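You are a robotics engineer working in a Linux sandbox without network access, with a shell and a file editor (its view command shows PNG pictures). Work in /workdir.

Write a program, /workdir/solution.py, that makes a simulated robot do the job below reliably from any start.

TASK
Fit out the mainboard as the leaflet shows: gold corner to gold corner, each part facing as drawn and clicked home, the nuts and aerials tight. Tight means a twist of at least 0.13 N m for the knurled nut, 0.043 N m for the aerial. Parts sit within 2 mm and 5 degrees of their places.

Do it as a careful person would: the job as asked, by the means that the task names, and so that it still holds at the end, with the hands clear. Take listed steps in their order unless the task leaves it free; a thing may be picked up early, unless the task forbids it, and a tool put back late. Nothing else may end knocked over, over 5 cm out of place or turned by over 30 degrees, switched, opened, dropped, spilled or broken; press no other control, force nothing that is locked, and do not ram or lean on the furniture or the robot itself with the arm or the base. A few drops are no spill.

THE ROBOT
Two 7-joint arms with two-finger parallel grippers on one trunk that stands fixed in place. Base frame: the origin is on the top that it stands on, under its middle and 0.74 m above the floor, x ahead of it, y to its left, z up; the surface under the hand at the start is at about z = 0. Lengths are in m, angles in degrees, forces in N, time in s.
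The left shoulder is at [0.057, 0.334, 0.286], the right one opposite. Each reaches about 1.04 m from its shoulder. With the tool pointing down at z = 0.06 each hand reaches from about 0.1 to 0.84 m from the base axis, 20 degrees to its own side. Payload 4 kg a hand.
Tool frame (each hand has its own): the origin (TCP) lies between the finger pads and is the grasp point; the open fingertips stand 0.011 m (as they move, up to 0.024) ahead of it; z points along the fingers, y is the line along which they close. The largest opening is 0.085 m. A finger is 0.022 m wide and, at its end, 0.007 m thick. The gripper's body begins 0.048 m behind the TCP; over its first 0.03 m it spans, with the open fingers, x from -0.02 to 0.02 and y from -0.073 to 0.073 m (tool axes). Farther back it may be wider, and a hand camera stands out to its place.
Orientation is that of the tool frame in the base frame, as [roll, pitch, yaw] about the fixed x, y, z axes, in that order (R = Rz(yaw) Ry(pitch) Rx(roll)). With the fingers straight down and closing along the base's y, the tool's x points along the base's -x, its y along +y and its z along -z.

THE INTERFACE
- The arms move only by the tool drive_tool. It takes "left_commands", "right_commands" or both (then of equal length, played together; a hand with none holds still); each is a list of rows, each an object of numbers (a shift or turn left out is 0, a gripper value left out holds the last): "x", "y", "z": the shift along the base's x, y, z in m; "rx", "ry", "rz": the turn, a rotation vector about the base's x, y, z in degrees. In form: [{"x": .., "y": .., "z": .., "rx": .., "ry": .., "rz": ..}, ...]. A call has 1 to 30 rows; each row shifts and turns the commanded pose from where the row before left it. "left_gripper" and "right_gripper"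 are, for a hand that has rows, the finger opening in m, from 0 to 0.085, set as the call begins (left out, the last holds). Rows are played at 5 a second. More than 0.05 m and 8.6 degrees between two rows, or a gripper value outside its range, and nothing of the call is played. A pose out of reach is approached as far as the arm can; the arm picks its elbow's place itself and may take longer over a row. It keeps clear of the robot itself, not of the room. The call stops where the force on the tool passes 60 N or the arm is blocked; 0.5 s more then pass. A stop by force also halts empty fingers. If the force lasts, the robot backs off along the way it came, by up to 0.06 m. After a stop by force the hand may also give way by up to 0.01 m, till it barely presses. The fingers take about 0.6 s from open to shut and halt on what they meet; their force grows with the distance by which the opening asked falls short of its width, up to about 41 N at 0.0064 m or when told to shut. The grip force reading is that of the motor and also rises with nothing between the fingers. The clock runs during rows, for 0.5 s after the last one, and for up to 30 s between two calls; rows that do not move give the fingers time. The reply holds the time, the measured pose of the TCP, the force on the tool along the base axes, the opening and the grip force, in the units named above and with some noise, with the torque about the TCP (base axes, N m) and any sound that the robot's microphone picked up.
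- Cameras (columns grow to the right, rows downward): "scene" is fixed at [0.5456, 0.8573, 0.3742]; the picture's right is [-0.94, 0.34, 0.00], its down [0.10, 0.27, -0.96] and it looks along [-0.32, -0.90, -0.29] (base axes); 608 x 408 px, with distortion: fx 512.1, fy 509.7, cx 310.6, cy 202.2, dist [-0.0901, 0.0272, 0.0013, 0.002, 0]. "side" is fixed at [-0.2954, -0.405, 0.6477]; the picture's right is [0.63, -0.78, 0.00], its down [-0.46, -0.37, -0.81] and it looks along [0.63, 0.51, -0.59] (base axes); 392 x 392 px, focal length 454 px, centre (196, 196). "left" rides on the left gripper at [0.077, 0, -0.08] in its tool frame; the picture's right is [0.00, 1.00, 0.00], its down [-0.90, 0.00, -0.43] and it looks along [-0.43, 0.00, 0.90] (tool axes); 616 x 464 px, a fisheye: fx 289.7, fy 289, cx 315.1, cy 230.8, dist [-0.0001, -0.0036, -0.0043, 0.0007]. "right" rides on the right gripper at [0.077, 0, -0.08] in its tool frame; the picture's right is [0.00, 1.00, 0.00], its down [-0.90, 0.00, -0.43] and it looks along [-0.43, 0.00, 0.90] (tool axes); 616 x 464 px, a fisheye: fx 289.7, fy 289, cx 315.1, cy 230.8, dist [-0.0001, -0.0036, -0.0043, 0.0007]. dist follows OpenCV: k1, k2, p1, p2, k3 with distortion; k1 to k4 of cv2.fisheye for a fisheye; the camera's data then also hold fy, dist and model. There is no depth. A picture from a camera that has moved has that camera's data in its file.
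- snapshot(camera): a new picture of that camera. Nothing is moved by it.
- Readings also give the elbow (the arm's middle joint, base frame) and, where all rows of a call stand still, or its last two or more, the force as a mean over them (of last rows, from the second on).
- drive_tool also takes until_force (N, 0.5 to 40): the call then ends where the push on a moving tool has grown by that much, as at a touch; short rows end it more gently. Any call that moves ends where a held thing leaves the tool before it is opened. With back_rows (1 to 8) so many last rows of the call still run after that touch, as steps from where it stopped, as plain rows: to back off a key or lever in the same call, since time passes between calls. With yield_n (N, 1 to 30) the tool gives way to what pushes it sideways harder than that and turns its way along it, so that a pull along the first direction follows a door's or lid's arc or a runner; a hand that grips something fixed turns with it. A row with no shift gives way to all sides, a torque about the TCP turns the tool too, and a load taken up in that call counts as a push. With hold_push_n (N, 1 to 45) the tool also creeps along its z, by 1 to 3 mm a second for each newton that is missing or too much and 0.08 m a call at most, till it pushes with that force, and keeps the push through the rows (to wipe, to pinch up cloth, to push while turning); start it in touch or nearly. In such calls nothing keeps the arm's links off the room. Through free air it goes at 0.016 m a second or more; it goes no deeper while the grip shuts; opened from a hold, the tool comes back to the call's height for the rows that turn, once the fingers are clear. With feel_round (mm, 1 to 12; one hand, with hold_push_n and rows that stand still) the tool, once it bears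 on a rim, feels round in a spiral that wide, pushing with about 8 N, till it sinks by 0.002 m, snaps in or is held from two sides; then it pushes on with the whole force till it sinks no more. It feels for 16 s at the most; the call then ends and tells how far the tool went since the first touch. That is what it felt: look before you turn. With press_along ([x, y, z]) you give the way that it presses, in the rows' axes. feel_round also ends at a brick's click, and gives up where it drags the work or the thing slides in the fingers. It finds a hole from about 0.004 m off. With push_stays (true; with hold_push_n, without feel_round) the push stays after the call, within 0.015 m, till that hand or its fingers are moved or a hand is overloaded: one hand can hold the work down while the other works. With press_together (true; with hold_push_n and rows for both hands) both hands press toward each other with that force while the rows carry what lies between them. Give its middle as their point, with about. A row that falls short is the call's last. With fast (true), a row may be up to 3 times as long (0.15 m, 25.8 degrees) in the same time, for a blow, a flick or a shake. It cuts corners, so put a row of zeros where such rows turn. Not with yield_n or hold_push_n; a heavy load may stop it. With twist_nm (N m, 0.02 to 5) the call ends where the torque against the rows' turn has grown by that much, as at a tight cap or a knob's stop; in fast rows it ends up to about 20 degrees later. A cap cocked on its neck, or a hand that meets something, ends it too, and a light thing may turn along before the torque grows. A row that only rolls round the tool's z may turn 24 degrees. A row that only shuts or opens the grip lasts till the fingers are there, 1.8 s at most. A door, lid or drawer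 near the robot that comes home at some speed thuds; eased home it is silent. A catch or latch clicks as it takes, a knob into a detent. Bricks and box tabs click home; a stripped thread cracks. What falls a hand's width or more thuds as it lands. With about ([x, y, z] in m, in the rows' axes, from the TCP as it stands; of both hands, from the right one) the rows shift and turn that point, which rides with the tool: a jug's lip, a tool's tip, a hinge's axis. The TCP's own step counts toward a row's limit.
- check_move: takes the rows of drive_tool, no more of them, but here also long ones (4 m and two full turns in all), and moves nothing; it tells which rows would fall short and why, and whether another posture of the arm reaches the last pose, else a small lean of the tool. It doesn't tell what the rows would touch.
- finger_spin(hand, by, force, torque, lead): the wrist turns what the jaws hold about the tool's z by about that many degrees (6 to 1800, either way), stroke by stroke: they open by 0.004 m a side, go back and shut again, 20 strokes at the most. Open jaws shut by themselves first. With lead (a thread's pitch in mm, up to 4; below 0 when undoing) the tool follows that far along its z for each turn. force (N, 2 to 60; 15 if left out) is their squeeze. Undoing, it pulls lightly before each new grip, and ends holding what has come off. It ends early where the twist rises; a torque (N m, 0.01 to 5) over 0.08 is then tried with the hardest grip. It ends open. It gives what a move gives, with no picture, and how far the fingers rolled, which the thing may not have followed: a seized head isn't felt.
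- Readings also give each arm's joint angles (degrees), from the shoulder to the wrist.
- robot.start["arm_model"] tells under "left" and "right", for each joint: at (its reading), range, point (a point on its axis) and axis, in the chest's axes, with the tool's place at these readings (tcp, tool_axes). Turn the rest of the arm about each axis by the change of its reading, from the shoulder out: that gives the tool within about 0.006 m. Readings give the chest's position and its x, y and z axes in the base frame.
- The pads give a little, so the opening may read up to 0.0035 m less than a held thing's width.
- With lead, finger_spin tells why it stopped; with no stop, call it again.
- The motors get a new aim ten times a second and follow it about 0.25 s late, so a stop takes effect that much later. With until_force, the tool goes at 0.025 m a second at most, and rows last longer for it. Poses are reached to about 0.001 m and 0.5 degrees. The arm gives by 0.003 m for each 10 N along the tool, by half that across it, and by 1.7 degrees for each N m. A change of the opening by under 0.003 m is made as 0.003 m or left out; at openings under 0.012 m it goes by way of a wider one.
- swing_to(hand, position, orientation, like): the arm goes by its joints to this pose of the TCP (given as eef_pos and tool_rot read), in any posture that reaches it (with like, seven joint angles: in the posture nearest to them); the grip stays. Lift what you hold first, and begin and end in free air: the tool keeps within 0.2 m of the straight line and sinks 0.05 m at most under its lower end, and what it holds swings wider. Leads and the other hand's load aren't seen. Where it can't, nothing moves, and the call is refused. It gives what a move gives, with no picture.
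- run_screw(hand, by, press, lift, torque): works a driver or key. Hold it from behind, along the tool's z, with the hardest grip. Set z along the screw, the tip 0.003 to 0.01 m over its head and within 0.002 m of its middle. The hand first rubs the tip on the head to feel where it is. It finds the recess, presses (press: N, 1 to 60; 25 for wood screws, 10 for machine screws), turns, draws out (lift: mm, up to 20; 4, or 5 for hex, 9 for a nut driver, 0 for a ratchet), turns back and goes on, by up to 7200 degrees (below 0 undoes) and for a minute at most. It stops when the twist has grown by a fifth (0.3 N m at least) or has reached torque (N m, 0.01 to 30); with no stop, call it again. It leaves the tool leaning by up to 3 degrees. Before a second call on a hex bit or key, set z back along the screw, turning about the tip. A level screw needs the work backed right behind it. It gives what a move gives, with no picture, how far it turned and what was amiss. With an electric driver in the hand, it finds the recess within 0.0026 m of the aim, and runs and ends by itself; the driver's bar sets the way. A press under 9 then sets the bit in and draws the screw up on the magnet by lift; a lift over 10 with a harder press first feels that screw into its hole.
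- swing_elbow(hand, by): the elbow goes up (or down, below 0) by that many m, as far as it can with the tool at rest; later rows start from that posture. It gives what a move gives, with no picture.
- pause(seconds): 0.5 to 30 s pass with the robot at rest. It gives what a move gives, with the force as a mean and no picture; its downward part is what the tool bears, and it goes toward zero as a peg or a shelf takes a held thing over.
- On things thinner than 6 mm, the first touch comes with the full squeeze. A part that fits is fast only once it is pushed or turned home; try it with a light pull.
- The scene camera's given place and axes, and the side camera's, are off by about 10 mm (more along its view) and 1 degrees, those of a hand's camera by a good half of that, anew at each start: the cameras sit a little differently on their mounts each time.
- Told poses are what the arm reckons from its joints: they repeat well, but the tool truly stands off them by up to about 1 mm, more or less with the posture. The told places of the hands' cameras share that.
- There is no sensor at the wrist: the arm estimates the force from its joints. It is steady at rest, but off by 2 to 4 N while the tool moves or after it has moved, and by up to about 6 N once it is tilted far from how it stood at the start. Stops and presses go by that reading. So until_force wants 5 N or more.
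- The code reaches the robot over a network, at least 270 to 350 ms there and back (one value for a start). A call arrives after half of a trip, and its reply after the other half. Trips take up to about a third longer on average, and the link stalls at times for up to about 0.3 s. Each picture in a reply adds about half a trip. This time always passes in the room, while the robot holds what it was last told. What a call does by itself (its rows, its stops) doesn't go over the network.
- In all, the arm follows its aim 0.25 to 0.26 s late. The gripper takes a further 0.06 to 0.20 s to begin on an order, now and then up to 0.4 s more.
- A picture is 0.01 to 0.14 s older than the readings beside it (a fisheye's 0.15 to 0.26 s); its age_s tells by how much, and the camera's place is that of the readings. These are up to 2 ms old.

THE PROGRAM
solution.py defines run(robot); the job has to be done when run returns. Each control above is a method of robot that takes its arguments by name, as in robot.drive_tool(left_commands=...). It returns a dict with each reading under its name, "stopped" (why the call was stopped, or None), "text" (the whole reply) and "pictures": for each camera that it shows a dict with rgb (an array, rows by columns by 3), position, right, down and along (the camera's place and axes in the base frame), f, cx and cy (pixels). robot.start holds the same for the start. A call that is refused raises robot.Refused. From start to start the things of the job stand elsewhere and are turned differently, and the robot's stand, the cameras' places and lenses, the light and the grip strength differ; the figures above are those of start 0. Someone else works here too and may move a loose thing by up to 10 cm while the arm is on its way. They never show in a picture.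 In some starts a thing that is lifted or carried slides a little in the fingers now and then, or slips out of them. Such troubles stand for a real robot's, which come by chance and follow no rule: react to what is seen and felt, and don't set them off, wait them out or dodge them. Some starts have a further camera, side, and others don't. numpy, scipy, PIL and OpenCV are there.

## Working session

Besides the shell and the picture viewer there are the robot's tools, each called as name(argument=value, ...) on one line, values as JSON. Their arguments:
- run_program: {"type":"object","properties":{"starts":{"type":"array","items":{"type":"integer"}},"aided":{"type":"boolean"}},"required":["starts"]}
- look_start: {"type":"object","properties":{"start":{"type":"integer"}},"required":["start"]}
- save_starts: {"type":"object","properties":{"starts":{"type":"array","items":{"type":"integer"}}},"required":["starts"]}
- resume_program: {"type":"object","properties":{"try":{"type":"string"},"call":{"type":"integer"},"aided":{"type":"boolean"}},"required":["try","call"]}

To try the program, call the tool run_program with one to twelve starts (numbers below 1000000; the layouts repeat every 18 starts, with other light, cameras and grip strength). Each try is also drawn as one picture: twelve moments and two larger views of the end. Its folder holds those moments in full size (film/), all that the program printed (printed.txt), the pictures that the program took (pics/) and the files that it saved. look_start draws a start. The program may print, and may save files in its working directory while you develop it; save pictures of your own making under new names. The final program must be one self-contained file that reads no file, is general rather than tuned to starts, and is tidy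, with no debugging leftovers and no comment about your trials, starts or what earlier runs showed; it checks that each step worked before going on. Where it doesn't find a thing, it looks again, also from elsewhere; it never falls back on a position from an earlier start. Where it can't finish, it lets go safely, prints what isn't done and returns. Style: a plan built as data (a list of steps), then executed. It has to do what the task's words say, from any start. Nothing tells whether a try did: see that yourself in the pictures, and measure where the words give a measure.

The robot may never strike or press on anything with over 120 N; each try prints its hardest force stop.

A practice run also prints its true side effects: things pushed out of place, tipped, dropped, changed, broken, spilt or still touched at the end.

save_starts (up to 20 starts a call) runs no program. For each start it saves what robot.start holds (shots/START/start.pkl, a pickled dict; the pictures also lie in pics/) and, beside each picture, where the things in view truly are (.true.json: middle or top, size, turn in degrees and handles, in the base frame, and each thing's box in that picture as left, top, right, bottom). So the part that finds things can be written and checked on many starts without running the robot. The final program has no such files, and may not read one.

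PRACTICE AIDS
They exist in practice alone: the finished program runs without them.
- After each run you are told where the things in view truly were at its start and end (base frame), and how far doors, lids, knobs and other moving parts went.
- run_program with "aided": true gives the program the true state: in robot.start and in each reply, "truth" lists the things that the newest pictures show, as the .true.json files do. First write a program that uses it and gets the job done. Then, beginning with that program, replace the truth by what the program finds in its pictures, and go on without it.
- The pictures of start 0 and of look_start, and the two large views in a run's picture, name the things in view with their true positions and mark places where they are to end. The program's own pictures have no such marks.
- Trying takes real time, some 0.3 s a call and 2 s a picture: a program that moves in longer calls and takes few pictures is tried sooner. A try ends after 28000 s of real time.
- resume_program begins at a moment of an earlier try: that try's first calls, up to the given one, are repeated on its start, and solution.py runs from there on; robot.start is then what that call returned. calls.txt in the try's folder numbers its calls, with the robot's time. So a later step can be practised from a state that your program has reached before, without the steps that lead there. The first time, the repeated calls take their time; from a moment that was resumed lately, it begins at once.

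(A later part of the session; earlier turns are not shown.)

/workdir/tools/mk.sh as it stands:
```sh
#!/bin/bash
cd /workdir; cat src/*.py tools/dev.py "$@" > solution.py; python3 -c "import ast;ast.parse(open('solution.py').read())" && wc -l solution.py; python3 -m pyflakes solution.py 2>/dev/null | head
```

```bash
cd /workdir && cat src/90_job.py
```

```text
# ---------------------------------------------------------------- the job

Step = namedtuple("Step", "kind seat action amount")

# In the leaflet's order: the kind of part, its seat on the board (mm), and how it goes home, with what
# force (N) or twist (N m).
PLAN = [
    Step("processor", (-62, 16, 22), "lay", 8),
    Step("heat sink", (-62, 16, 28), "lay", 8),
    Step("knurled nut", (-62, -42, 33), "screw", 0.18),
    Step("knurled nut", (-62, 74, 33), "screw", 0.18),
    Step("fan", (-62, 16, 60), "click", 22),
    Step("memory module", (0, 12, 20), "click", 30),
    Step("memory module", (25, 12, 20), "click", 30),
    Step("power module", (63, 35, 20), "click", 30),
    Step("graphics card", (-53.4, -79.45, 20), "click", 30),
    Step("drive", (110, 40, 10), "click", 30),
    Step("boot stick", (110, -55, 22), "click", 25),
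    Step("aerial", (-114, -12, 33.6), "screw", 0.06),
    Step("aerial", (-114, 62, 33.6), "screw", 0.06),
]

# Things that are easy to tell are looked for first; once known, they cannot be mistaken for the others.
SEARCH_ORDER = ("graphics card", "processor", "heat sink", "fan", "power module", "aerial", "memory module",
                "boot stick", "drive", "knurled nut")
ATTEMPTS = 7
IN_THE_FINGERS = 0.24


@dataclass
class Hold:
    """A part in a hand: the grip as last measured, the tool's pose then, and the aim (to fit, pass or move it)."""
    hand: str
    part: Part
    grip: Grip
    tool: np.ndarray
    aim: str


def clamped(tool, place, grip):
    """The grip that jaws get when they shut at a tool pose: they centre and square the part."""
    offset = pose_twist(inv(tool) @ place @ grip.pose) * [1, 0, 1, 0, 1, 0]
    return Grip(grip.pose @ inv(twist_pose(offset)), grip.width)


def slides(before, now):
    """How a part may have slid in the fingers (tool axes): downward, at any time between two poses of the tool."""
    first, last = (unit(-tool[2, :3] * [1, 0, 1]) for tool in (before, now))
    downs = [last] if first @ last > 0.96 else [last, unit(first + last), first]
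    return [np.zeros(3)] + [length * MM * down for down in downs for length in (3, 6, 9, 12, 16, -3)]


class Job:
    def __init__(self, robot):
        self.rig = Rig(robot)
        self.bench = Bench(self.rig, [Part(KINDS[name]) for name in SEARCH_ORDER for step in PLAN if step.kind == name])
        self.planner = Planner(self.bench)
        self.hold = None

    def parts_for(self, step):
        return [part for part in self.bench.parts if part.kind.name == step.kind and part.seat is None]

    def prepare(self):
        """Find the board and the parts. The stick looks alike from both sides; it is stored facing as the memory does."""
        self.bench.survey(CHANCE.uniform(0.24, 0.27))
        for part in self.bench.parts:
            self.bench.find(part)
        stored = {part.kind.name: part for part in self.bench.parts if part.holder}
        if {"boot stick", "memory module"} <= set(stored):
            stick = stored["boot stick"]
            if stick.pose[:3, 0] @ stored["memory module"].pose[:3, 0] < 0:
                stick.pose = stick.pose @ turn("z", 180)
                stick.holder = Body(stick.holder.shape, stick.holder.pose @ turn("z", 180))

    # ---- the part in the hand

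    def held_body(self):
        return Body(self.hold.part.kind.shape, self.rig.pose(self.hold.hand) @ inv(self.hold.grip.pose))

    def holds(self, hand, grip):
        return -3.5 * MM < self.rig.width(hand) - grip.width < 2.5 * MM

    def check_hold(self):
        if not self.holds(self.hold.hand, self.hold.grip):
            raise Trouble("it is not in the fingers as it should be")

    def measure_grip(self, *other_views):
        """Take a view, and see in it and in any from the other hand how far the part has slid in the fingers."""
        self.check_hold()
        hold, view = self.hold, self.rig.look(self.hold.hand)
        shape, pose = self.held_body()
        frame, options = view.tool @ shift(z=0.015), []
        for slide in slides(hold.tool, view.tool):
            slack = np.hypot([0.5, 0.2, 0.5, 0.3, 0.8, 0.3], np.r_[1.4 * np.abs(view.tool[2, :3]), 0, 0, 0])
            fit = refine(Body(shape, shift(*view.tool[:3, :3] @ slide) @ pose), [view], slack, (), (4, 2), frame)
            scores = [refine(Body(shape, fit.pose), [other], (1.5, 1.5, 1.5, 1, 1, 1), [view.fingers]).score for other in other_views]
            options.append((np.mean([fit.score, *scores]) - 0.03 * slide.any(), fit))
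        score, fit = max(options, key=lambda option: option[0])
        trace("fit", f"held {score:.2f} {np.array([o[0] for o in options])[:7]} d{pose_twist(inv(frame) @ fit.pose @ inv(pose) @ frame) * np.repeat([1000, 57.3], 3)}", self.hold.part.kind, fit, view)
        if score < IN_THE_FINGERS:
            raise Trouble("it is not to be seen in the fingers as it should be")
        hold.grip, hold.tool = Grip(inv(fit.pose) @ view.tool, hold.grip.width), view.tool
        return view

    def let_go(self, hand, opening, back=0.05):
        """Open the fingers and draw them back."""
        self.rig.grip(hand, max(opening, self.rig.width(hand)))
        self.rig.move(hand, self.rig.pose(hand) @ shift(z=-back), step=0.015)

    def close_on(self, way, kind):
        """Go in along the fingers to a grip on a part and shut them; gives the grip that they got."""
        rig, hand = self.rig, way.hand
        rig.settle(hand, way.pose @ shift(z=-0.032))
        rig.move(hand, way.pose, until_force=8)
        if apart(rig.pose(hand), way.pose)[0] < 3 * MM:
            rig.settle(hand, way.pose)
            grip = clamped(rig.pose(hand), way.place, way.grip)
            rig.grip(hand, kind.shut * MM)
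            if self.holds(hand, grip):
                return grip
        self.planner.shun(way)
        self.let_go(hand, way.opening)
        raise Trouble("the fingers did not get it")

    def first_reachable(self, hand, ways):
        for way in ways[:8]:
            if self.rig.can_visit(hand, [way.pose]):
                return way
        raise Trouble("it cannot be taken there with this grip")

    # ---- picking up, passing on, setting down

    def choose(self, step):
        """The best pick that the arm can carry out, with the hand brought over it."""
        seat, parts = shift_mm(*step.seat), self.parts_for(step)
        for part in parts:
            if part.pose is None:
                self.bench.find_again(part, seat)
        picks = by_cost(pick for part in parts if part.pose is not None for pick in self.planner.picks(part, seat))
        for pick in picks[:10]:
            trace("pick", step.kind, f"{pick.cost:.1f} {pick.way.cost:.1f}", pick.way.hand, round(pick.way.opening * 1000), pick.way.pose[:3, 3], pick.way.pose[:3, 2], pick.aim)
            self.rig.clear_way(pick.way.hand)
            if self.rig.get_ready(pick.way.hand, [way.pose for way in (pick.way, pick.then) if way]):
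                return pick
        found = [part for part in parts if part.pose is not None]
        for part in found:
            part.lose(middle_of(part.body))
        raise Trouble("no hand can take it" if found else "it is not to be found")

    def pick_up(self, step):
        _, part, way, aim, _ = self.choose(step)
        rig, hand = self.rig, way.hand
        part.pose = way.place
        rig.grip(hand, way.opening)
        rig.travel(hand, way.pose @ shift(z=-0.05))
        there = self.bench.follow_part(part, rig.look(hand))
        way = way._replace(place=part.pose)
        part.lose(middle_of(part.body))
        if not there:
            raise Trouble("it is no longer where it was")
        self.hold = Hold(hand, part, self.close_on(way, part.kind), way.pose, aim)
        if not self.in_seat(step):
            rig.move(hand, raised(rig.pose(hand), 0.03), step=0.006)
            self.check_hold()

    def hand_over(self, step):
        rig, hold = self.rig, self.hold
        giver, taker, kind = hold.hand, OTHER[hold.hand], hold.part.kind
        fitting = self.planner.fitting_grips(taker, hold.part, shift_mm(*step.seat))
        for _, way, spin in self.planner.meetings(giver, kind, hold.grip, fitting)[:12]:
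            trace("meeting", f"{_:.1f}", way.pose[:3, 2], (way.place @ turn("z", -spin) @ hold.grip.pose)[:3, 2])
            if rig.can_visit(giver, [way.place @ turn("z", -spin) @ hold.grip.pose]):
                break
        else:
            raise Trouble("the hands cannot meet")
        hold.grip = Grip(turn("z", -spin) @ hold.grip.pose, hold.grip.width)
        rig.travel(giver, way.place @ hold.grip.pose)
        self.check_hold()
        rig.grip(taker, way.opening)
        rig.swing_over(taker, way.pose @ shift(z=-0.12))
        for distance in (0.12, 0.05):
            rig.travel(taker, way.pose @ shift(z=-distance), 0)
        view = rig.look(taker)
        own_view = self.measure_grip(view)
        fit = refine(self.held_body(), [view, own_view], (1.5, 1.5, 1.5, 1, 1, 1), [own_view.fingers])
        trace("fit", f"taker {(middle_of(Body(kind.shape, fit.pose)) - middle_of(self.held_body())) * 1000}", kind, fit, view)
        self.hold = Hold(taker, hold.part, self.close_on(way._replace(place=fit.pose), kind), way.pose, "fit")
        self.let_go(giver, hold.grip.width + TO_LET_GO[0], 0.1)
        rig.clear_way(taker)

    def set_down(self):
        rig, hold = self.rig, self.hold
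        way = self.first_reachable(hold.hand, self.planner.set_downs(hold.hand, hold.part, hold.grip))
        rig.travel(hold.hand, raised(way.pose, 0.05))
        with suppress(Trouble):
            self.measure_grip()
        self.check_hold()
        way = way._replace(grip=hold.grip)
        rig.settle(hold.hand, raised(way.pose, 0.03))
        rig.move(hold.hand, raised(way.pose, -4 * MM), step=0.002, until_force=5)
        hold.part.pose, self.hold = hold.part.kind.levelled(self.held_body().pose), None
        self.let_go(hold.hand, way.opening)

    # ---- fitting

    def in_seat(self, step):
        """Whether the held part is already in its seat's mouth."""
        kind, seat = self.hold.part.kind, self.bench.board @ shift_mm(*step.seat)
        offsets = [pose_twist(inv(place) @ self.held_body().pose) for place in kind.alike(seat)]
        return any(np.linalg.norm(offset[:2]) < 2 * MM and offset[2] < (kind.rim - 1) * MM and np.linalg.norm(offset[3:]) < 0.3
                   for offset in offsets)

    def line_up(self, step):
        """Bring the held part just over its seat; gives the way that it is to go on."""
        rig, hold = self.rig, self.hold
        hand, rim = hold.hand, hold.part.kind.rim * MM
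        ways = self.planner.seatings(hand, hold.part, shift_mm(*step.seat), [hold.grip])
        if ways and self.in_seat(step):
            return min(ways, key=lambda way: apart(way.pose, rig.pose(hand))[1])
        way = self.first_reachable(hand, ways)
        seat = inv(self.bench.board) @ way.place
        rig.travel(hand, raised(way.pose, rim + 0.04))
        for height in (0.012, 0.004):
            view = self.measure_grip()
            if not self.bench.follow_board([view], [self.held_body()]):
                raise Trouble("the board is no longer where it was")
            rig.settle(hand, raised(self.bench.board @ seat @ hold.grip.pose, rim + height))
        return way._replace(place=self.bench.board @ seat, grip=hold.grip)

    def gap(self, way):
        """How far the held part stands over its seat (mm)."""
        return (self.rig.pose(way.hand)[2, 3] - way.pose[2, 3]) / MM

    def heard_snap(self):
        return "snap" in self.rig.reading["text"].partition("heard:")[2]

    def press(self, way, force, **options):
        self.rig.drive(way.hand, [STILL] * (5 if options else 10), hold_push_n=force, press_along=[0, 0, -1], **options)
        trace("gap", round(self.gap(way), 1))
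        return self.heard_snap()

    def lower(self, way):
        """Lower the part until it bears; again if that is on the rim and the tool has strayed from its line."""
        rig, rim = self.rig, self.hold.part.kind.rim
        for attempt in range(4):
            if attempt:
                rig.move(way.hand, raised(way.pose, (rim + 3) * MM), step=0.004)
            rig.move(way.hand, raised(way.pose, -3 * MM), step=0.002, until_force=6)
            stray = np.linalg.norm((rig.pose(way.hand) - way.pose)[:2, 3])
            trace("gap", round(self.gap(way), 1), f"({stray * 1000:.1f})")
            if self.heard_snap() or self.gap(way) < rim - 3.3 or stray < 0.6 * MM:
                break

    def enter(self, step, way):
        """Lower the part, and feel for the way in if it bears on the rim; tells whether it snapped."""
        self.lower(way)
        if self.heard_snap() or self.gap(way) < self.hold.part.kind.rim - 2:
            return self.heard_snap()
        return self.press(way, step.amount if step.action == "click" else 10, feel_round=4)

    def lay(self, step, way):
        if self.hold.part.kind.rim < 4:
            self.lower(way)
            return self.gap(way) < 1
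        self.enter(step, way)
        return self.gap(way) < 2.5

    def click(self, step, way):
        return self.enter(step, way) or self.press(way, step.amount) or self.press(way, step.amount + 5, feel_round=4)

    def screw(self, step, way):
        self.enter(step, way)
        if self.gap(way) > self.hold.part.kind.rim - 1:
            return False
        stops = 0
        for _ in range(8):
            text = self.rig.call("finger_spin", hand=way.hand, by=1080, force=15, torque=step.amount, lead=1.0)["text"]
            trace("gap", round(self.gap(way), 1))
            stops = stops + 1 if "rose to the torque" in text else 0
            if stops == 2:
                return True
            if "nothing" in text:
                break
        raise Trouble("it does not get tight")

    def fit(self, step):
        rig, bench, hold = self.rig, self.bench, self.hold
        for _ in range(3):
            way = self.line_up(step)
            if getattr(self, step.action)(step, way):
                break
            rig.move(hold.hand, raised(rig.pose(hold.hand), 0.025), step=0.005)
        else:
            self.planner.shun(way)
            raise Trouble("it does not go home")
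        self.hold, hold.part.seat = None, inv(bench.board) @ way.place
        self.let_go(hold.hand, way.opening)
        views = [rig.look(hold.hand)]
        bench.follow_board(views)
        if not bench.shows_seated(hold.part, views) and not bench.shows_seated(hold.part, bench.look_at(way.place[:3, 3], 2, 0.14)):
            hold.part.lose(way.place[:3, 3])
            raise Trouble("it does not sit as it should")

    # ---- going through the steps

    def regroup(self):
        """After a mishap: set down what is still held, get the hands clear, and look at the board again."""
        rig, hold = self.rig, self.hold
        if hold and not self.holds(hold.hand, hold.grip):
            hold.part.lose(middle_of(self.held_body()))
            self.hold = None
            self.let_go(hold.hand, hold.grip.width + TO_LET_GO[0])
        elif hold:
            rig.clear_way(hold.hand)
            self.set_down()
        self.bench.check_board()

    def advance(self, step):
        """Do the next thing that a step needs; tells whether that has finished it."""
        if self.hold is None:
            self.pick_up(step)
        elif self.hold.aim == "pass":
            self.hand_over(step)
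        elif self.hold.aim == "move":
            self.set_down()
        else:
            self.fit(step)
            return True
        return False

    def carry_out(self, step):
        trace("step", step)
        for attempt in range(ATTEMPTS):
            try:
                if not self.bench.overview:
                    self.prepare()
                elif attempt:
                    self.regroup()
                if any(self.advance(step) for _ in range(6)):
                    return True
            except Trouble as trouble:
                print(f"{step.kind}: {trouble}")
                trace("trouble", trouble)
        return False

    def finish(self):
        """Put down what is still held, and take the hands clear."""
        for action in (self.regroup,) * 2 * bool(self.hold) + tuple(partial(self.rig.park, hand) for hand in HANDS):
            with suppress(Trouble):
                action()


def run(robot):
    job = Job(robot)
    undone = list(itertools.dropwhile(job.carry_out, PLAN))
    job.finish()
    print("Not done: " + ", ".join(step.kind for step in undone) if undone else "All parts are fitted.")
```

```bash
cd /workdir && bash tools/mk.sh && free -m && df -h /workdir | tail -1 && du -sh runs
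```

```text
1863 solution.py
               total        used        free      shared  buff/cache   available
Mem:            3984         376        3497          13         335        3608
Swap:              0           0           0
/dev/vda        252G  4.9G   77G   6% /
3.4G	runs
```

run_program(starts=[5,6,7,9,10,19], aided=true)

```text
start 5: the program ran to its end; ended at 2269 s after 901 calls; force stops 0; side effects: pump leaflet was pushed out of place; picture: runs/029_start5/film.png
truly, at the start (base frame, m): mainboard test stand middle [0.186, -0.009, 0.021], turned -102.0 degrees; processor middle [0.418, -0.081, 0.021], turned -90.0 degrees; heat sink middle [0.233, -0.217, 0.019], turned -92.0 degrees; memory module middle [0.243, 0.174, 0.023], turned -90.0 degrees; memory module middle [0.243, 0.216, 0.023], turned -90.0 degrees; graphics card middle [0.412, 0.023, 0.04], turned -90.0 degrees; power module middle [0.49, 0.305, 0.005], turned -64.0 degrees; solid-state drive middle [0.223, 0.26, 0.056], turned -90.0 degrees; boot stick middle [0.309, 0.258, 0.027], turned -90.0 degrees; small fan middle [0.427, -0.281, 0.008], turned 106.0 degrees; knurled nut middle [0.368, -0.223, 0.01], turned -92.0 degrees; aerial middle [0.393, 0.22, 0.041], turned -90.0 degrees; knurled nut middle [0.338, -0.107, 0.01], turned -126.0 degrees; aerial middle [0.368, 0.264, 0.041], turned -90.0 degrees; mainboard leaflet middle [0.562, -0.01, 0.133], turned -91.0 degrees; torn diaphragm middle [0.278, -0.358, 0.007], turned -90.0 degrees
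truly, at the end (base frame, m): mainboard test stand middle [0.185, -0.008, 0.021], turned -102.0 degrees; processor middle [0.214, 0.049, 0.025], turned -102.0 degrees; heat sink middle [0.214, 0.049, 0.047], turned 78.0 degrees; memory module middle [0.197, -0.01, 0.037], turned -102.0 degrees; memory module middle [0.192, -0.035, 0.037], turned -102.0 degrees; graphics card middle [0.119, 0.06, 0.054], turned -102.0 degrees; power module middle [0.206, -0.077, 0.039], turned -102.0 degrees; solid-state drive middle [0.201, -0.124, 0.06], turned -102.0 degrees; boot stick middle [0.108, -0.104, 0.043], turned -101.0 degrees; small fan middle [0.214, 0.049, 0.067], turned 168.0 degrees; knurled nut middle [0.27, 0.037, 0.047], turned -34.0 degrees; aerial middle [0.197, 0.106, 0.069], turned -66.0 degrees; knurled nut middle [0.157, 0.061, 0.047], turned 113.0 degrees; aerial middle [0.269, 0.091, 0.069], turned -114.0 degrees; transformer middle [0.313, 0.537, 0.019], turned -90.0 degrees; relay middle [0.248, 0.547, 0.01], turned -90.0 degrees
knurled nut: the fingers did not get it
knurled nut: the fingers did not get it
All parts are fitted.

start 6: the program ran to its end; ended at 2109 s after 790 calls; force stops 0; side effects: none; picture: runs/029_start6/film.png
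truly, at the start (base frame, m): mainboard test stand middle [0.33, 0.124, 0.021], turned -89.0 degrees; processor middle [0.468, 0.069, 0.021], turned -90.0 degrees; heat sink middle [0.311, -0.073, 0.019], turned -94.0 degrees; memory module middle [0.293, 0.324, 0.023], turned -90.0 degrees; memory module middle [0.293, 0.366, 0.023], turned -90.0 degrees; graphics card middle [0.462, 0.173, 0.04], turned -90.0 degrees; power module middle [0.14, 0.117, 0.005], turned -180.0 degrees; solid-state drive middle [0.273, 0.41, 0.056], turned -90.0 degrees; boot stick middle [0.359, 0.408, 0.027], turned -90.0 degrees; small fan middle [0.435, -0.09, 0.008], turned 99.0 degrees; knurled nut middle [0.13, 0.178, 0.01], turned 70.0 degrees; aerial middle [0.443, 0.37, 0.041], turned -90.0 degrees; knurled nut middle [0.203, -0.032, 0.01], turned -95.0 degrees; aerial middle [0.418, 0.414, 0.041], turned -90.0 degrees; mainboard leaflet middle [0.618, 0.135, 0.133], turned -90.0 degrees; timer knob middle [0.298, 0.527, 0.007], turned -90.0 degrees
truly, at the end (base frame, m): mainboard test stand middle [0.329, 0.124, 0.021], turned -88.0 degrees; processor middle [0.343, 0.187, 0.025], turned -88.0 degrees; heat sink middle [0.344, 0.187, 0.047], turned -89.0 degrees; memory module middle [0.341, 0.125, 0.037], turned -88.0 degrees; memory module middle [0.342, 0.1, 0.037], turned -88.0 degrees; graphics card middle [0.249, 0.175, 0.054], turned -88.0 degrees; power module middle [0.366, 0.063, 0.039], turned -88.0 degrees; solid-state drive middle [0.372, 0.016, 0.06], turned -88.0 degrees; boot stick middle [0.277, 0.013, 0.043], turned -88.0 degrees; small fan middle [0.344, 0.187, 0.067], turned 91.0 degrees; knurled nut middle [0.401, 0.189, 0.047], turned 121.0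 degrees; aerial middle [0.314, 0.238, 0.069], turned -6.0 degrees; knurled nut middle [0.285, 0.185, 0.047], turned -30.0 degrees; aerial middle [0.388, 0.24, 0.069], turned -169.0 degrees; air valve middle [0.298, 0.585, 0.018], turned -90.0 degrees; small pump middle [0.363, 0.585, 0.018], turned -90.0 degrees
All parts are fitted.

start 7: the program ran to its end; ended at 2284 s after 854 calls; force stops 0; side effects: none; picture: runs/029_start7/film.png
truly, at the start (base frame, m): mainboard test stand middle [0.235, -0.003, 0.021], turned -172.0 degrees; processor middle [0.468, -0.031, 0.021], turned -90.0 degrees; heat sink middle [0.403, -0.195, 0.019], turned -66.0 degrees; memory module middle [0.293, 0.224, 0.023], turned -90.0 degrees; memory module middle [0.293, 0.266, 0.023], turned -90.0 degrees; graphics card middle [0.462, 0.073, 0.04], turned -90.0 degrees; power module middle [0.15, 0.206, 0.005], turned -106.0 degrees; solid-state drive middle [0.273, 0.31, 0.056], turned -90.0 degrees; boot stick middle [0.359, 0.308, 0.027], turned -90.0 degrees; small fan middle [0.483, -0.095, 0.008], turned -84.0 degrees; knurled nut middle [0.07, -0.191, 0.01], turned 47.0 degrees; aerial middle [0.443, 0.27, 0.041], turned -90.0 degrees; knurled nut middle [0.289, -0.162, 0.01], turned -42.0 degrees; aerial middle [0.418, 0.314, 0.041], turned -90.0 degrees; mainboard leaflet middle [0.622, 0.04, 0.133], turned -90.0 degrees; torn diaphragm middle [0.328, -0.308, 0.007], turned -90.0 degrees
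truly, at the end (base frame, m): mainboard test stand middle [0.235, -0.003, 0.021], turned -172.0 degrees; processor middle [0.299, -0.01, 0.025], turned -172.0 degrees; heat sink middle [0.299, -0.01, 0.047], turned -172.0 degrees; memory module middle [0.236, -0.015, 0.037], turned -172.0 degrees; memory module middle [0.212, -0.018, 0.037], turned -172.0 degrees; graphics card middle [0.276, 0.083, 0.054], turned -172.0 degrees; power module middle [0.177, -0.047, 0.039], turned -172.0 degrees; solid-state drive middle [0.132, -0.058, 0.06], turned -172.0 degrees; boot stick middle [0.118, 0.036, 0.043], turned -172.0 degrees; small fan middle [0.299, -0.01, 0.067], turned -172.0 degrees; knurled nut middle [0.307, -0.067, 0.047], turned -143.0 degrees; aerial middle [0.346, 0.025, 0.069], turned 13.0 degrees; knurled nut middle [0.29, 0.047, 0.047], turned 129.0 degrees; aerial middle [0.356, -0.048, 0.069], turned 7.0 degrees; transformer middle [0.363, 0.587, 0.019], turned -90.0 degrees; air filter middle [0.298, 0.54, 0.01], turned -90.0 degrees
knurled nut: the fingers did not get it
All parts are fitted.

start 9: the program ran to its end; ended at 1163 s after 515 calls; force stops 0; side effects: none; picture: runs/029_start9/film.png
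truly, at the start (base frame, m): mainboard test stand middle [0.26, 0.009, 0.021], turned 163.0 degrees; processor middle [0.468, -0.031, 0.021], turned -90.0 degrees; heat sink middle [0.057, -0.152, 0.019], turned -177.0 degrees; memory module middle [0.293, 0.224, 0.023], turned -90.0 degrees; memory module middle [0.293, 0.266, 0.023], turned -90.0 degrees; graphics card middle [0.462, 0.073, 0.04], turned -90.0 degrees; power module middle [0.385, 0.37, 0.005], turned -50.0 degrees; solid-state drive middle [0.273, 0.31, 0.056], turned -90.0 degrees; boot stick middle [0.359, 0.308, 0.027], turned -90.0 degrees; small fan middle [0.379, -0.183, 0.008], turned 172.0 degrees; knurled nut middle [0.309, -0.189, 0.01], turned -122.0 degrees; aerial middle [0.443, 0.27, 0.041], turned -90.0 degrees; knurled nut middle [0.482, -0.127, 0.01], turned -101.0 degrees; aerial middle [0.418, 0.314, 0.041], turned -90.0 degrees; mainboard leaflet middle [0.62, 0.075, 0.133], turned -90.0 degrees; torn diaphragm middle [0.328, -0.308, 0.007], turned -90.0 degrees
truly, at the end (base frame, m): mainboard test stand middle [0.26, 0.009, 0.021], turned 163.0 degrees; processor middle [0.438, -0.023, 0.012], turned -90.0 degrees; heat sink middle [0.057, -0.152, 0.019], turned -177.0 degrees; memory module middle [0.293, 0.224, 0.023], turned -90.0 degrees; memory module middle [0.293, 0.266, 0.023], turned -90.0 degrees; graphics card middle [0.462, 0.073, 0.04], turned -90.0 degrees; power module middle [0.385, 0.37, 0.005], turned -50.0 degrees; solid-state drive middle [0.273, 0.31, 0.056], turned -90.0 degrees; boot stick middle [0.359, 0.308, 0.027], turned -90.0 degrees; small fan middle [0.379, -0.183, 0.008], turned 172.0 degrees; knurled nut middle [0.309, -0.189, 0.01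], turned -122.0 degrees; aerial middle [0.443, 0.27, 0.041], turned -90.0 degrees; knurled nut middle [0.482, -0.127, 0.01], turned -101.0 degrees; aerial middle [0.418, 0.314, 0.041], turned -90.0 degrees; transformer middle [0.363, 0.587, 0.019], turned -90.0 degrees; air filter middle [0.298, 0.54, 0.01], turned -90.0 degrees
processor: it is not to be seen in the fingers as it should be
processor: it is no longer where it was
processor: the fingers did not get it
processor: no hand can take it
processor: no hand can take it
processor: no hand can take it
processor: no hand can take it
Not done: processor, heat sink, knurled nut, knurled nut, fan, memory module, memory module, power module, graphics card, drive, boot stick, aerial, aerial

start 10: the program ran to its end; ended at 3616 s after 1465 calls; force stops 6, the hardest at 94 N; side effects: pump leaflet was pushed out of place; picture: runs/029_start10/film.png
truly, at the start (base frame, m): mainboard test stand middle [0.229, -0.055, 0.021], turned -112.0 degrees; processor middle [0.468, -0.131, 0.021], turned -90.0 degrees; heat sink middle [0.224, -0.288, 0.019], turned -120.0 degrees; memory module middle [0.293, 0.124, 0.023], turned -90.0 degrees; memory module middle [0.293, 0.166, 0.023], turned -90.0 degrees; graphics card middle [0.462, -0.027, 0.04], turned -90.0 degrees; power module middle [0.138, 0.202, 0.005], turned -13.0 degrees; solid-state drive middle [0.273, 0.21, 0.056], turned -90.0 degrees; boot stick middle [0.359, 0.208, 0.027], turned -90.0 degrees; small fan middle [0.443, -0.256, 0.008], turned 128.0 degrees; knurled nut middle [0.349, -0.351, 0.01], turned -139.0 degrees; aerial middle [0.443, 0.17, 0.041], turned -90.0 degrees; knurled nut middle [0.354, -0.264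, 0.01], turned -163.0 degrees; aerial middle [0.418, 0.214, 0.041], turned -90.0 degrees; mainboard leaflet middle [0.614, -0.059, 0.133], turned -89.0 degrees; torn diaphragm middle [0.328, -0.408, 0.007], turned -90.0 degrees
truly, at the end (base frame, m): mainboard test stand middle [0.223, -0.047, 0.021], turned -110.0 degrees; processor middle [0.259, 0.005, 0.025], turned -110.0 degrees; heat sink middle [0.259, 0.005, 0.047], turned -111.0 degrees; memory module middle [0.293, 0.124, 0.023], turned -90.0 degrees; memory module middle [0.293, 0.166, 0.023], turned -90.0 degrees; graphics card middle [0.462, -0.027, 0.04], turned -90.0 degrees; power module middle [0.138, 0.202, 0.005], turned -13.0 degrees; solid-state drive middle [0.273, 0.21, 0.056], turned -90.0 degrees; boot stick middle [0.359, 0.208, 0.027], turned -90.0 degrees; small fan middle [0.408, -0.256, 0.008], turned 135.0 degrees; knurled nut middle [0.205, 0.025, 0.047], turned 134.0 degrees; aerial middle [0.443, 0.17, 0.041], turned -90.0 degrees; knurled nut middle [0.313, -0.015, 0.047], turned 31.0 degrees; aerial middle [0.418, 0.214, 0.041], turned -90.0 degrees; transformer middle [0.363, 0.487, 0.019], turned -90.0 degrees; relay middle [0.298, 0.497, 0.01], turned -90.0 degrees
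knurled nut: the fingers did not get it
knurled nut: the fingers did not get it
knurled nut: the fingers did not get it
knurled nut: the fingers did not get it
knurled nut: the fingers did not get it
knurled nut: it does not get tight
fan: it is no longer where it was
fan: it does not go home
fan: it does not go home
fan: it does not go home
fan: it does not go home
fan: it does not go home
fan: it does not go home
Not done: fan, memory module, memory module, power module, graphics card, drive, boot stick, aerial, aerial

start 19: the program ran to its end; ended at 3245 s after 1317 calls; force stops 0; side effects: pc aerial0 on the floor; picture: runs/029_start19/film.png
truly, at the start (base frame, m): mainboard test stand middle [0.254, -0.07, 0.021], turned 19.0 degrees; processor middle [0.468, -0.131, 0.021], turned -90.0 degrees; heat sink middle [0.203, -0.264, 0.019], turned -93.0 degrees; memory module middle [0.293, 0.124, 0.023], turned -90.0 degrees; memory module middle [0.293, 0.166, 0.023], turned -90.0 degrees; graphics card middle [0.462, -0.027, 0.04], turned -90.0 degrees; power module middle [0.482, 0.242, 0.009], turned 90.0 degrees; solid-state drive middle [0.273, 0.21, 0.056], turned -90.0 degrees; boot stick middle [0.359, 0.208, 0.027], turned -90.0 degrees; small fan middle [0.465, -0.193, 0.008], turned -23.0 degrees; knurled nut middle [0.457, -0.303, 0.01], turned 119.0 degrees; aerial middle [0.443, 0.17, 0.041], turned -90.0 degrees; knurled nut middle [0.401, -0.308, 0.01], turned -97.0 degrees; aerial middle [0.418, 0.214, 0.041], turned -90.0 degrees; mainboard leaflet middle [0.622, -0.06, 0.133], turned -90.0 degrees; torn diaphragm middle [0.328, -0.408, 0.007], turned -90.0 degrees
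truly, at the end (base frame, m): mainboard test stand middle [0.254, -0.07, 0.021], turned 19.0 degrees; processor middle [0.19, -0.075, 0.025], turned 19.0 degrees; heat sink middle [0.191, -0.076, 0.047], turned -161.0 degrees; memory module middle [0.25, -0.059, 0.037], turned 19.0 degrees; memory module middle [0.274, -0.051, 0.037], turned 19.0 degrees; graphics card middle [0.229, -0.162, 0.054], turned 19.0 degrees; power module middle [0.302, -0.017, 0.039], turned 19.0 degrees; solid-state drive middle [0.345, 0.003, 0.06], turned 19.0 degrees; boot stick middle [0.376, -0.087, 0.043], turned 18.0 degrees; small fan middle [0.191, -0.076, 0.067], turned 109.0 degrees; knurled nut middle [0.209, -0.13, 0.047], turned 109.0 degrees; aerial middle [-0.655, 0.216, -0.734], turned -49.0 degrees; knurled nut middle [0.171, -0.02, 0.047], turned 113.0 degrees; aerial middle [0.15, -0.118, 0.069], turned 174.0 degrees; transformer middle [0.363, 0.487, 0.019], turned -90.0 degrees; relay middle [0.298, 0.497, 0.01], turned -90.0 degrees
heat sink: the left arm was stopped on its way: stopped in row 4 (left hand): the held thing left the tool; the commanded pose is now the measured one
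power module: the right arm fell short by 1 mm and 81 degrees
power module: the left arm fell short by 0 mm and 81 degrees
aerial: the left arm was stopped on its way: stopped in row 12 (left hand): the held thing left the tool; the commanded pose is now the measured one
aerial: no hand can take it
aerial: no hand can take it
aerial: it is no longer where it was
aerial: no hand can take it
aerial: no hand can take it
aerial: no hand can take it
Not done: aerial
```

```bash
cd /workdir && grep -v '^    \|^  look' runs/029_start5/log.txt | cut -c1-220 | head -90
```

```text
STEP Step(kind='processor', seat=(-62, 16, 22), action='lay', amount=8)
FIND graphics card v[16, 17] guess 0.54 close 0.56 o0.55 c0.87 at [413.  23.  40.] err [ 0.6 -0.1  0.1] yaw 0 tilt 0/0
FIND processor v[18, 19] guess 0.46 close 0.50 o0.39 c0.61 at [418. -81.  21.] err [ 0.4 -0.1  0.2] yaw -0 tilt 1/0
FIND heat sink v[20, 21] guess 0.61 close 0.67 o0.50 c0.88 at [ 233. -217.   20.] err [-0.1 -0.4  0.6] yaw -0 tilt 0/0
FIND fan v[22, 23] guess 0.78 close 0.58 o0.54 c0.64 at [ 427. -281.    8.] err [-0.2 -0.4  0.2] yaw 0 tilt 0/0
FIND power module v[24, 25] guess 0.57 close 0.68 o0.50 c0.81 at [490. 304.   4.] err [-0.1 -1.1 -0.8] yaw -101 tilt 89/90
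FIND aerial v[26, 27] guess 0.49 close 0.50 o0.43 c0.59 at [368. 263.  41.] err [-0.4 -0.8 -0.3] yaw -75 tilt 0/0
FIND aerial v[28, 29] guess 0.36 close 0.48 o0.46 c0.56 at [393. 220.  41.] err [-0.4 -0.5 -0. ] yaw 146 tilt 0/0
FIND memory module v[30, 31] guess 0.51 close 0.53 o0.52 c0.64 at [242. 215.  22.] err [-0.8 -0.8 -0.6] yaw -0 tilt 2/2
FIND memory module v[32, 33] guess 0.44 close 0.63 o0.60 c0.70 at [242. 173.  22.] err [-0.7 -0.7 -0.6] yaw -0 tilt 2/2
FIND boot stick v[34, 35] guess 0.55 close 0.51 o0.40 c0.68 at [308. 257.  27.] err [-0.9 -0.6 -0.1] yaw -1 tilt 1/2
FIND drive v[36, 37] guess 0.60 close 0.56 o0.52 c0.70 at [223. 260.  55.] err [-0.3 -0.1 -0.5] yaw -0 tilt 0/0
FIND knurled nut v[38, 39] guess 0.54 close 0.54 o0.32 c0.80 at [ 338. -108.   10.] err [ 0.1 -0.9  0.3] yaw 1 tilt 90/90
FIND knurled nut v[40, 41] guess 0.55 close 0.53 o0.33 c0.81 at [ 367. -224.   10.] err [-0.6 -0.6  0.2] yaw 179 tilt 90/90
PICK processor 2.3 0.7 right 51 [ 0.42 -0.08  0.04] [-0. -0. -1.] fit
FIT hover processor v42 s0.67 o0.56 c0.81 at [418. -81.  21.] err [ 0.4 -0.2  0.2] yaw -0 tilt 0/0
FIT held 0.61 [0.61 0.58 0.51 0.21 0.13 0.13 0.42] d[ 0.03  0.17  1.31 -0.03  0.43  0.  ] processor v43 s0.61 o0.47 c0.80 at [214.  49.  66.] err [ 0.3 -1.3 -0.9] yaw -0 tilt 0/0
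BOARD v43 s0.58 [ 0.05  0.37 -0.15 -0.02 -0.01  0.03]
FIT held 0.60 [0.6  0.56 0.21 0.18 0.17 0.16 0.54] d[-0.13  0.04  0.3  -0.01  0.41  0.02] processor v44 s0.60 o0.44 c0.83 at [215.  48.  40.] err [-0.2 -1.6 -1.1] yaw -0 tilt 1/0
BOARD v44 s0.52 [-0.16 -0.38  0.45 -0.03  0.1  -0.17]
GAP -0.6 (0.4)
BOARD v45 s0.60 [-0.03  0.12 -0.25 -0.01  0.01  0.09]
FIT home [ 0.08 -0.08  0.77  0.01 -1.05 -0.23] processor v45 s0.63 o0.47 c0.86 at [214.  48.  27.] err [ 0.3 -0.6  1.7] yaw -0 tilt 1/0
STEP Step(kind='heat sink', seat=(-62, 16, 28), action='lay', amount=8)
PICK heat sink 2.5 2.3 left 70 [ 0.23 -0.22  0.03] [-0. -0. -1.] fit
FIT hover heat sink v46 s0.70 o0.54 c0.90 at [ 232. -218.   20.] err [-0.5 -0.9  1.1] yaw 180 tilt 0/0
FIT held 0.64 [0.64 0.6  0.51 0.45 0.42 0.41 0.49] d[-0.46  0.17  0.32 -0.    0.69  0.1 ] heat sink v47 s0.64 o0.47 c0.86 at [216.  49.  99.] err [-0.8 -0.3  0.8] yaw 180 tilt 1/1
BOARD v47 s0.63 [ 0.36 -0.55 -0.29  0.12 -0.18 -0.1 ]
FIT held 0.65 [0.65 0.61 0.48 0.47 0.46 0.42 0.46] d[-0.22  0.06  1.23 -0.01  1.18  0.01] heat sink v48 s0.65 o0.50 c0.84 at [215.  48.  69.] err [-0.1 -0.6 -0.1] yaw 180 tilt 1/1
BOARD v48 s0.61 [-0.11  0.19  0.02 -0.02 -0.07 -0.02]
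GAP -0.9 (0.8)
BOARD v49 s0.62 [ 0.11 -0.2  -0.08  0.03  0.    0.02]
FIT home [ 0.33  0.18  0.22  0.26  0.05 -0.17] heat sink v49 s0.69 o0.55 c0.87 at [214.  48.  48.] err [-1.1 -0.   0.6] yaw 179 tilt 0/0
STEP Step(kind='knurled nut', seat=(-62, -42, 33), action='screw', amount=0.18)
PICK knurled nut 6.1 0.4 right 29 [ 0.33 -0.12  0.03] [ 0.  0. -1.] pass
FIT hover knurled nut v50 s0.45 o0.25 c0.81 at [ 339. -108.   10.] err [ 0.6 -1.4  0.3] yaw -14 tilt 90/90
MEETING 0.8 [ 0.   -0.71 -0.71] [ 0.    0.71 -0.71]
FIT held 0.53 [0.53 0.49 0.33 0.32 0.3  0.24 0.5 ] d[-0.04  0.09 -0.19 -0.    0.56  0.08] knurled nut v52 s0.55 o0.38 c0.79 at [381.  10. 260.] err [-0.2 -0.5  0.5] yaw 2 tilt 44/45
FIT taker [-0.15  0.11 -0.18] knurled nut v51 s0.53 o0.35 c0.81 at [381.  10. 260.] err [-0.3 -0.4  0.3] yaw 2 tilt 44/45
FIT held 0.38 [0.38 0.35 0.12 0.12 0.11 0.06 0.18] d[ 0.06  0.05  1.04 -0.   -0.05 -0.  ] knurled nut v53 s0.38 o0.31 c0.48 at [159.  61.  94.] err [-0.4 -0.3 -0.8] yaw 2 tilt 0/1
BOARD v53 s0.62 [ 0.26 -0.24 -0.2  -0.04  0.1   0.02]
FIT held 0.33 [0.33 0.3  0.1  0.12 0.12 0.12 0.29] d[-0.14  0.08  0.14 -0.02 -0.09 -0.  ] knurled nut v54 s0.33 o0.29 c0.39 at [157.  60.  68.] err [-0.4  0.3 -0.7] yaw 2 tilt 0/1
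BOARD v54 s0.59 [ 0.05  0.14 -0.15  0.01 -0.02  0.02]
GAP 4.1 (0.5)
GAP 2.0
GAP 1.4
GAP 0.7
GAP 0.6
BOARD v55 s0.63 [-0.38 -0.27  0.01  0.05 -0.08 -0.11]
FIT home [ 0.21  0.13  0.3  -0.06  0.84  0.01] knurled nut v55 s0.43 o0.34 c0.55 at [157.  61.  47.] err [-0.5  0.1  0.2] yaw 25 tilt 1/0
STEP Step(kind='knurled nut', seat=(-62, 74, 33), action='screw', amount=0.18)
PICK knurled nut 5.6 0.6 right 29 [ 0.37 -0.23  0.03] [ 0. -0. -1.] pass
FIT hover knurled nut v56 s0.55 o0.33 c0.89 at [ 368. -224.   10.] err [ 0.1 -0.7  0.3] yaw 178 tilt 90/90
TROUBLE the fingers did not get it
BOARD v57 s0.65 [-0.3   0.48  0.38 -0.06 -0.04  0.26]
FIND knurled nut v[62, 63] guess 0.57 close 0.54 o0.32 c0.83 at [ 367. -223.   10.] err [-0.8 -0.5  0.5] yaw 108 tilt 87/90
PICK knurled nut 5.5 0.6 right 29 [ 0.37 -0.23  0.03] [ 0. -0. -1.] pass
FIT hover knurled nut v64 s0.52 o0.30 c0.88 at [ 368. -224.   11.] err [-0.1 -0.7  0.5] yaw 178 tilt 90/90
TROUBLE the fingers did not get it
BOARD v65 s0.65 [-0.16 -0.03 -0.16 -0.01  0.    0.02]
FIND knurled nut v[70, 71] guess 0.56 close 0.54 o0.32 c0.82 at [ 367. -224.   10.] err [-0.6 -0.6  0.3] yaw -88 tilt 90/90
PICK knurled nut 5.6 0.6 right 29 [ 0.37 -0.23  0.03] [ 0.  0. -1.] pass
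FIT hover knurled nut v72 s0.52 o0.30 c0.89 at [ 368. -224.   10.] err [-0.3 -0.8  0.3] yaw -8 tilt 90/90
MEETING -0.1 [ 0.   -0.7  -0.71] [ 0.    0.7  -0.71]
FIT held 0.54 [0.54 0.5  0.34 0.31 0.3  0.26 0.51] d[-0.07  0.14 -0.3  -0.01  0.53  0.11] knurled nut v74 s0.57 o0.40 c0.82 at [381.   9. 260.] err [-0.2 -0.8 -0.2] yaw -1 tilt 44/45
FIT taker [-0.11  0.11 -0.16] knurled nut v73 s0.53 o0.34 c0.82 at [381.   9. 260.] err [-0.3 -0.7 -0.3] yaw -1 tilt 44/45
FIT held 0.51 [0.51 0.46 0.17 0.18 0.19 0.11 0.45] d[ 0.03  0.12  0.23 -0.03 -0.34 -0.  ] knurled nut v75 s0.51 o0.38 c0.68 at [270.  37.  96.] err [ 0.1 -0.4 -0.3] yaw -0 tilt 0/1
BOARD v75 s0.61 [ 0.31 -0.57 -0.16  0.04  0.   -0.2 ]
FIT held 0.41 [0.41 0.37 0.16 0.17 0.17 0.12 0.36] d[-0.03  0.03  0.17  0.01 -0.23 -0.  ] knurled nut v76 s0.41 o0.36 c0.46 at [270.  36.  67.] err [ 0.2 -0.8 -0.6] yaw -1 tilt 0/0
BOARD v76 s0.61 [ 0.03 -0.11  0.41  0.01 -0.06  0.01]
GAP 3.6 (0.7)
GAP 2.2
GAP 0.7
GAP 1.0
GAP 0.9
BOARD v77 s0.65 [-0.09 -0.09 -0.27 -0.03  0.09  0.1 ]
FIT home [-0.07  0.12  0.5   0.14 -0.65 -0.  ] knurled nut v77 s0.60 o0.45 c0.79 at [270.  37.  48.] err [-1.4 -0.4  0.7] yaw 22 tilt 1/0
STEP Step(kind='fan', seat=(-62, 16, 60), action='click', amount=22)
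PICK fan 0.8 0.0 right 66 [ 0.43 -0.28  0.02] [-0. -0. -1.] fit
FIT hover fan v78 s0.77 o0.72 c0.82 at [ 428. -281.    8.] err [ 0.5 -0.4  0.3] yaw -90 tilt 0/0
FIT held 0.67 [0.67 0.53 0.35 0.28 0.31 0.32 0.63] d[-0.12  0.12 -0.29  0.01  0.17 -0.03] fan v79 s0.67 o0.51 c0.88 at [214.  49. 113.] err [0.7 0.1 0.8] yaw -90 tilt 0/0
BOARD v79 s0.67 [-0.45  0.98  0.09  0.03 -0.01  0.17]
FIT held 0.65 [0.65 0.48 0.32 0.34 0.28 0.36 0.62] d[-0.08  0.17 -0.09 -0.    0.31  0.04] fan v80 s0.65 o0.50 c0.85 at [214.  49.  85.] err [0.2 0.1 1.1] yaw -90 tilt 1/1
BOARD v80 s0.65 [-0.15  0.17  0.49 -0.03  0.04 -0.08]
GAP 1.7 (0.4)
GAP -0.2
BOARD v81 s0.65 [ 0.   -0.06 -0.    0.03 -0.04  0.06]
FIT home [-0.26 -0.41  1.9  -0.77 -0.91 -0.31] fan v81 s0.62 o0.47 c0.81 at [214.  49.  70.] err [0.3 0.9 3. ] yaw -90 tilt 1/0
STEP Step(kind='memory module', seat=(0, 12, 20), action='click', amount=30)
PICK memory module 2.5 2.0 right 23 [0.24 0.17 0.05] [ 0. -0. -1.] fit
```

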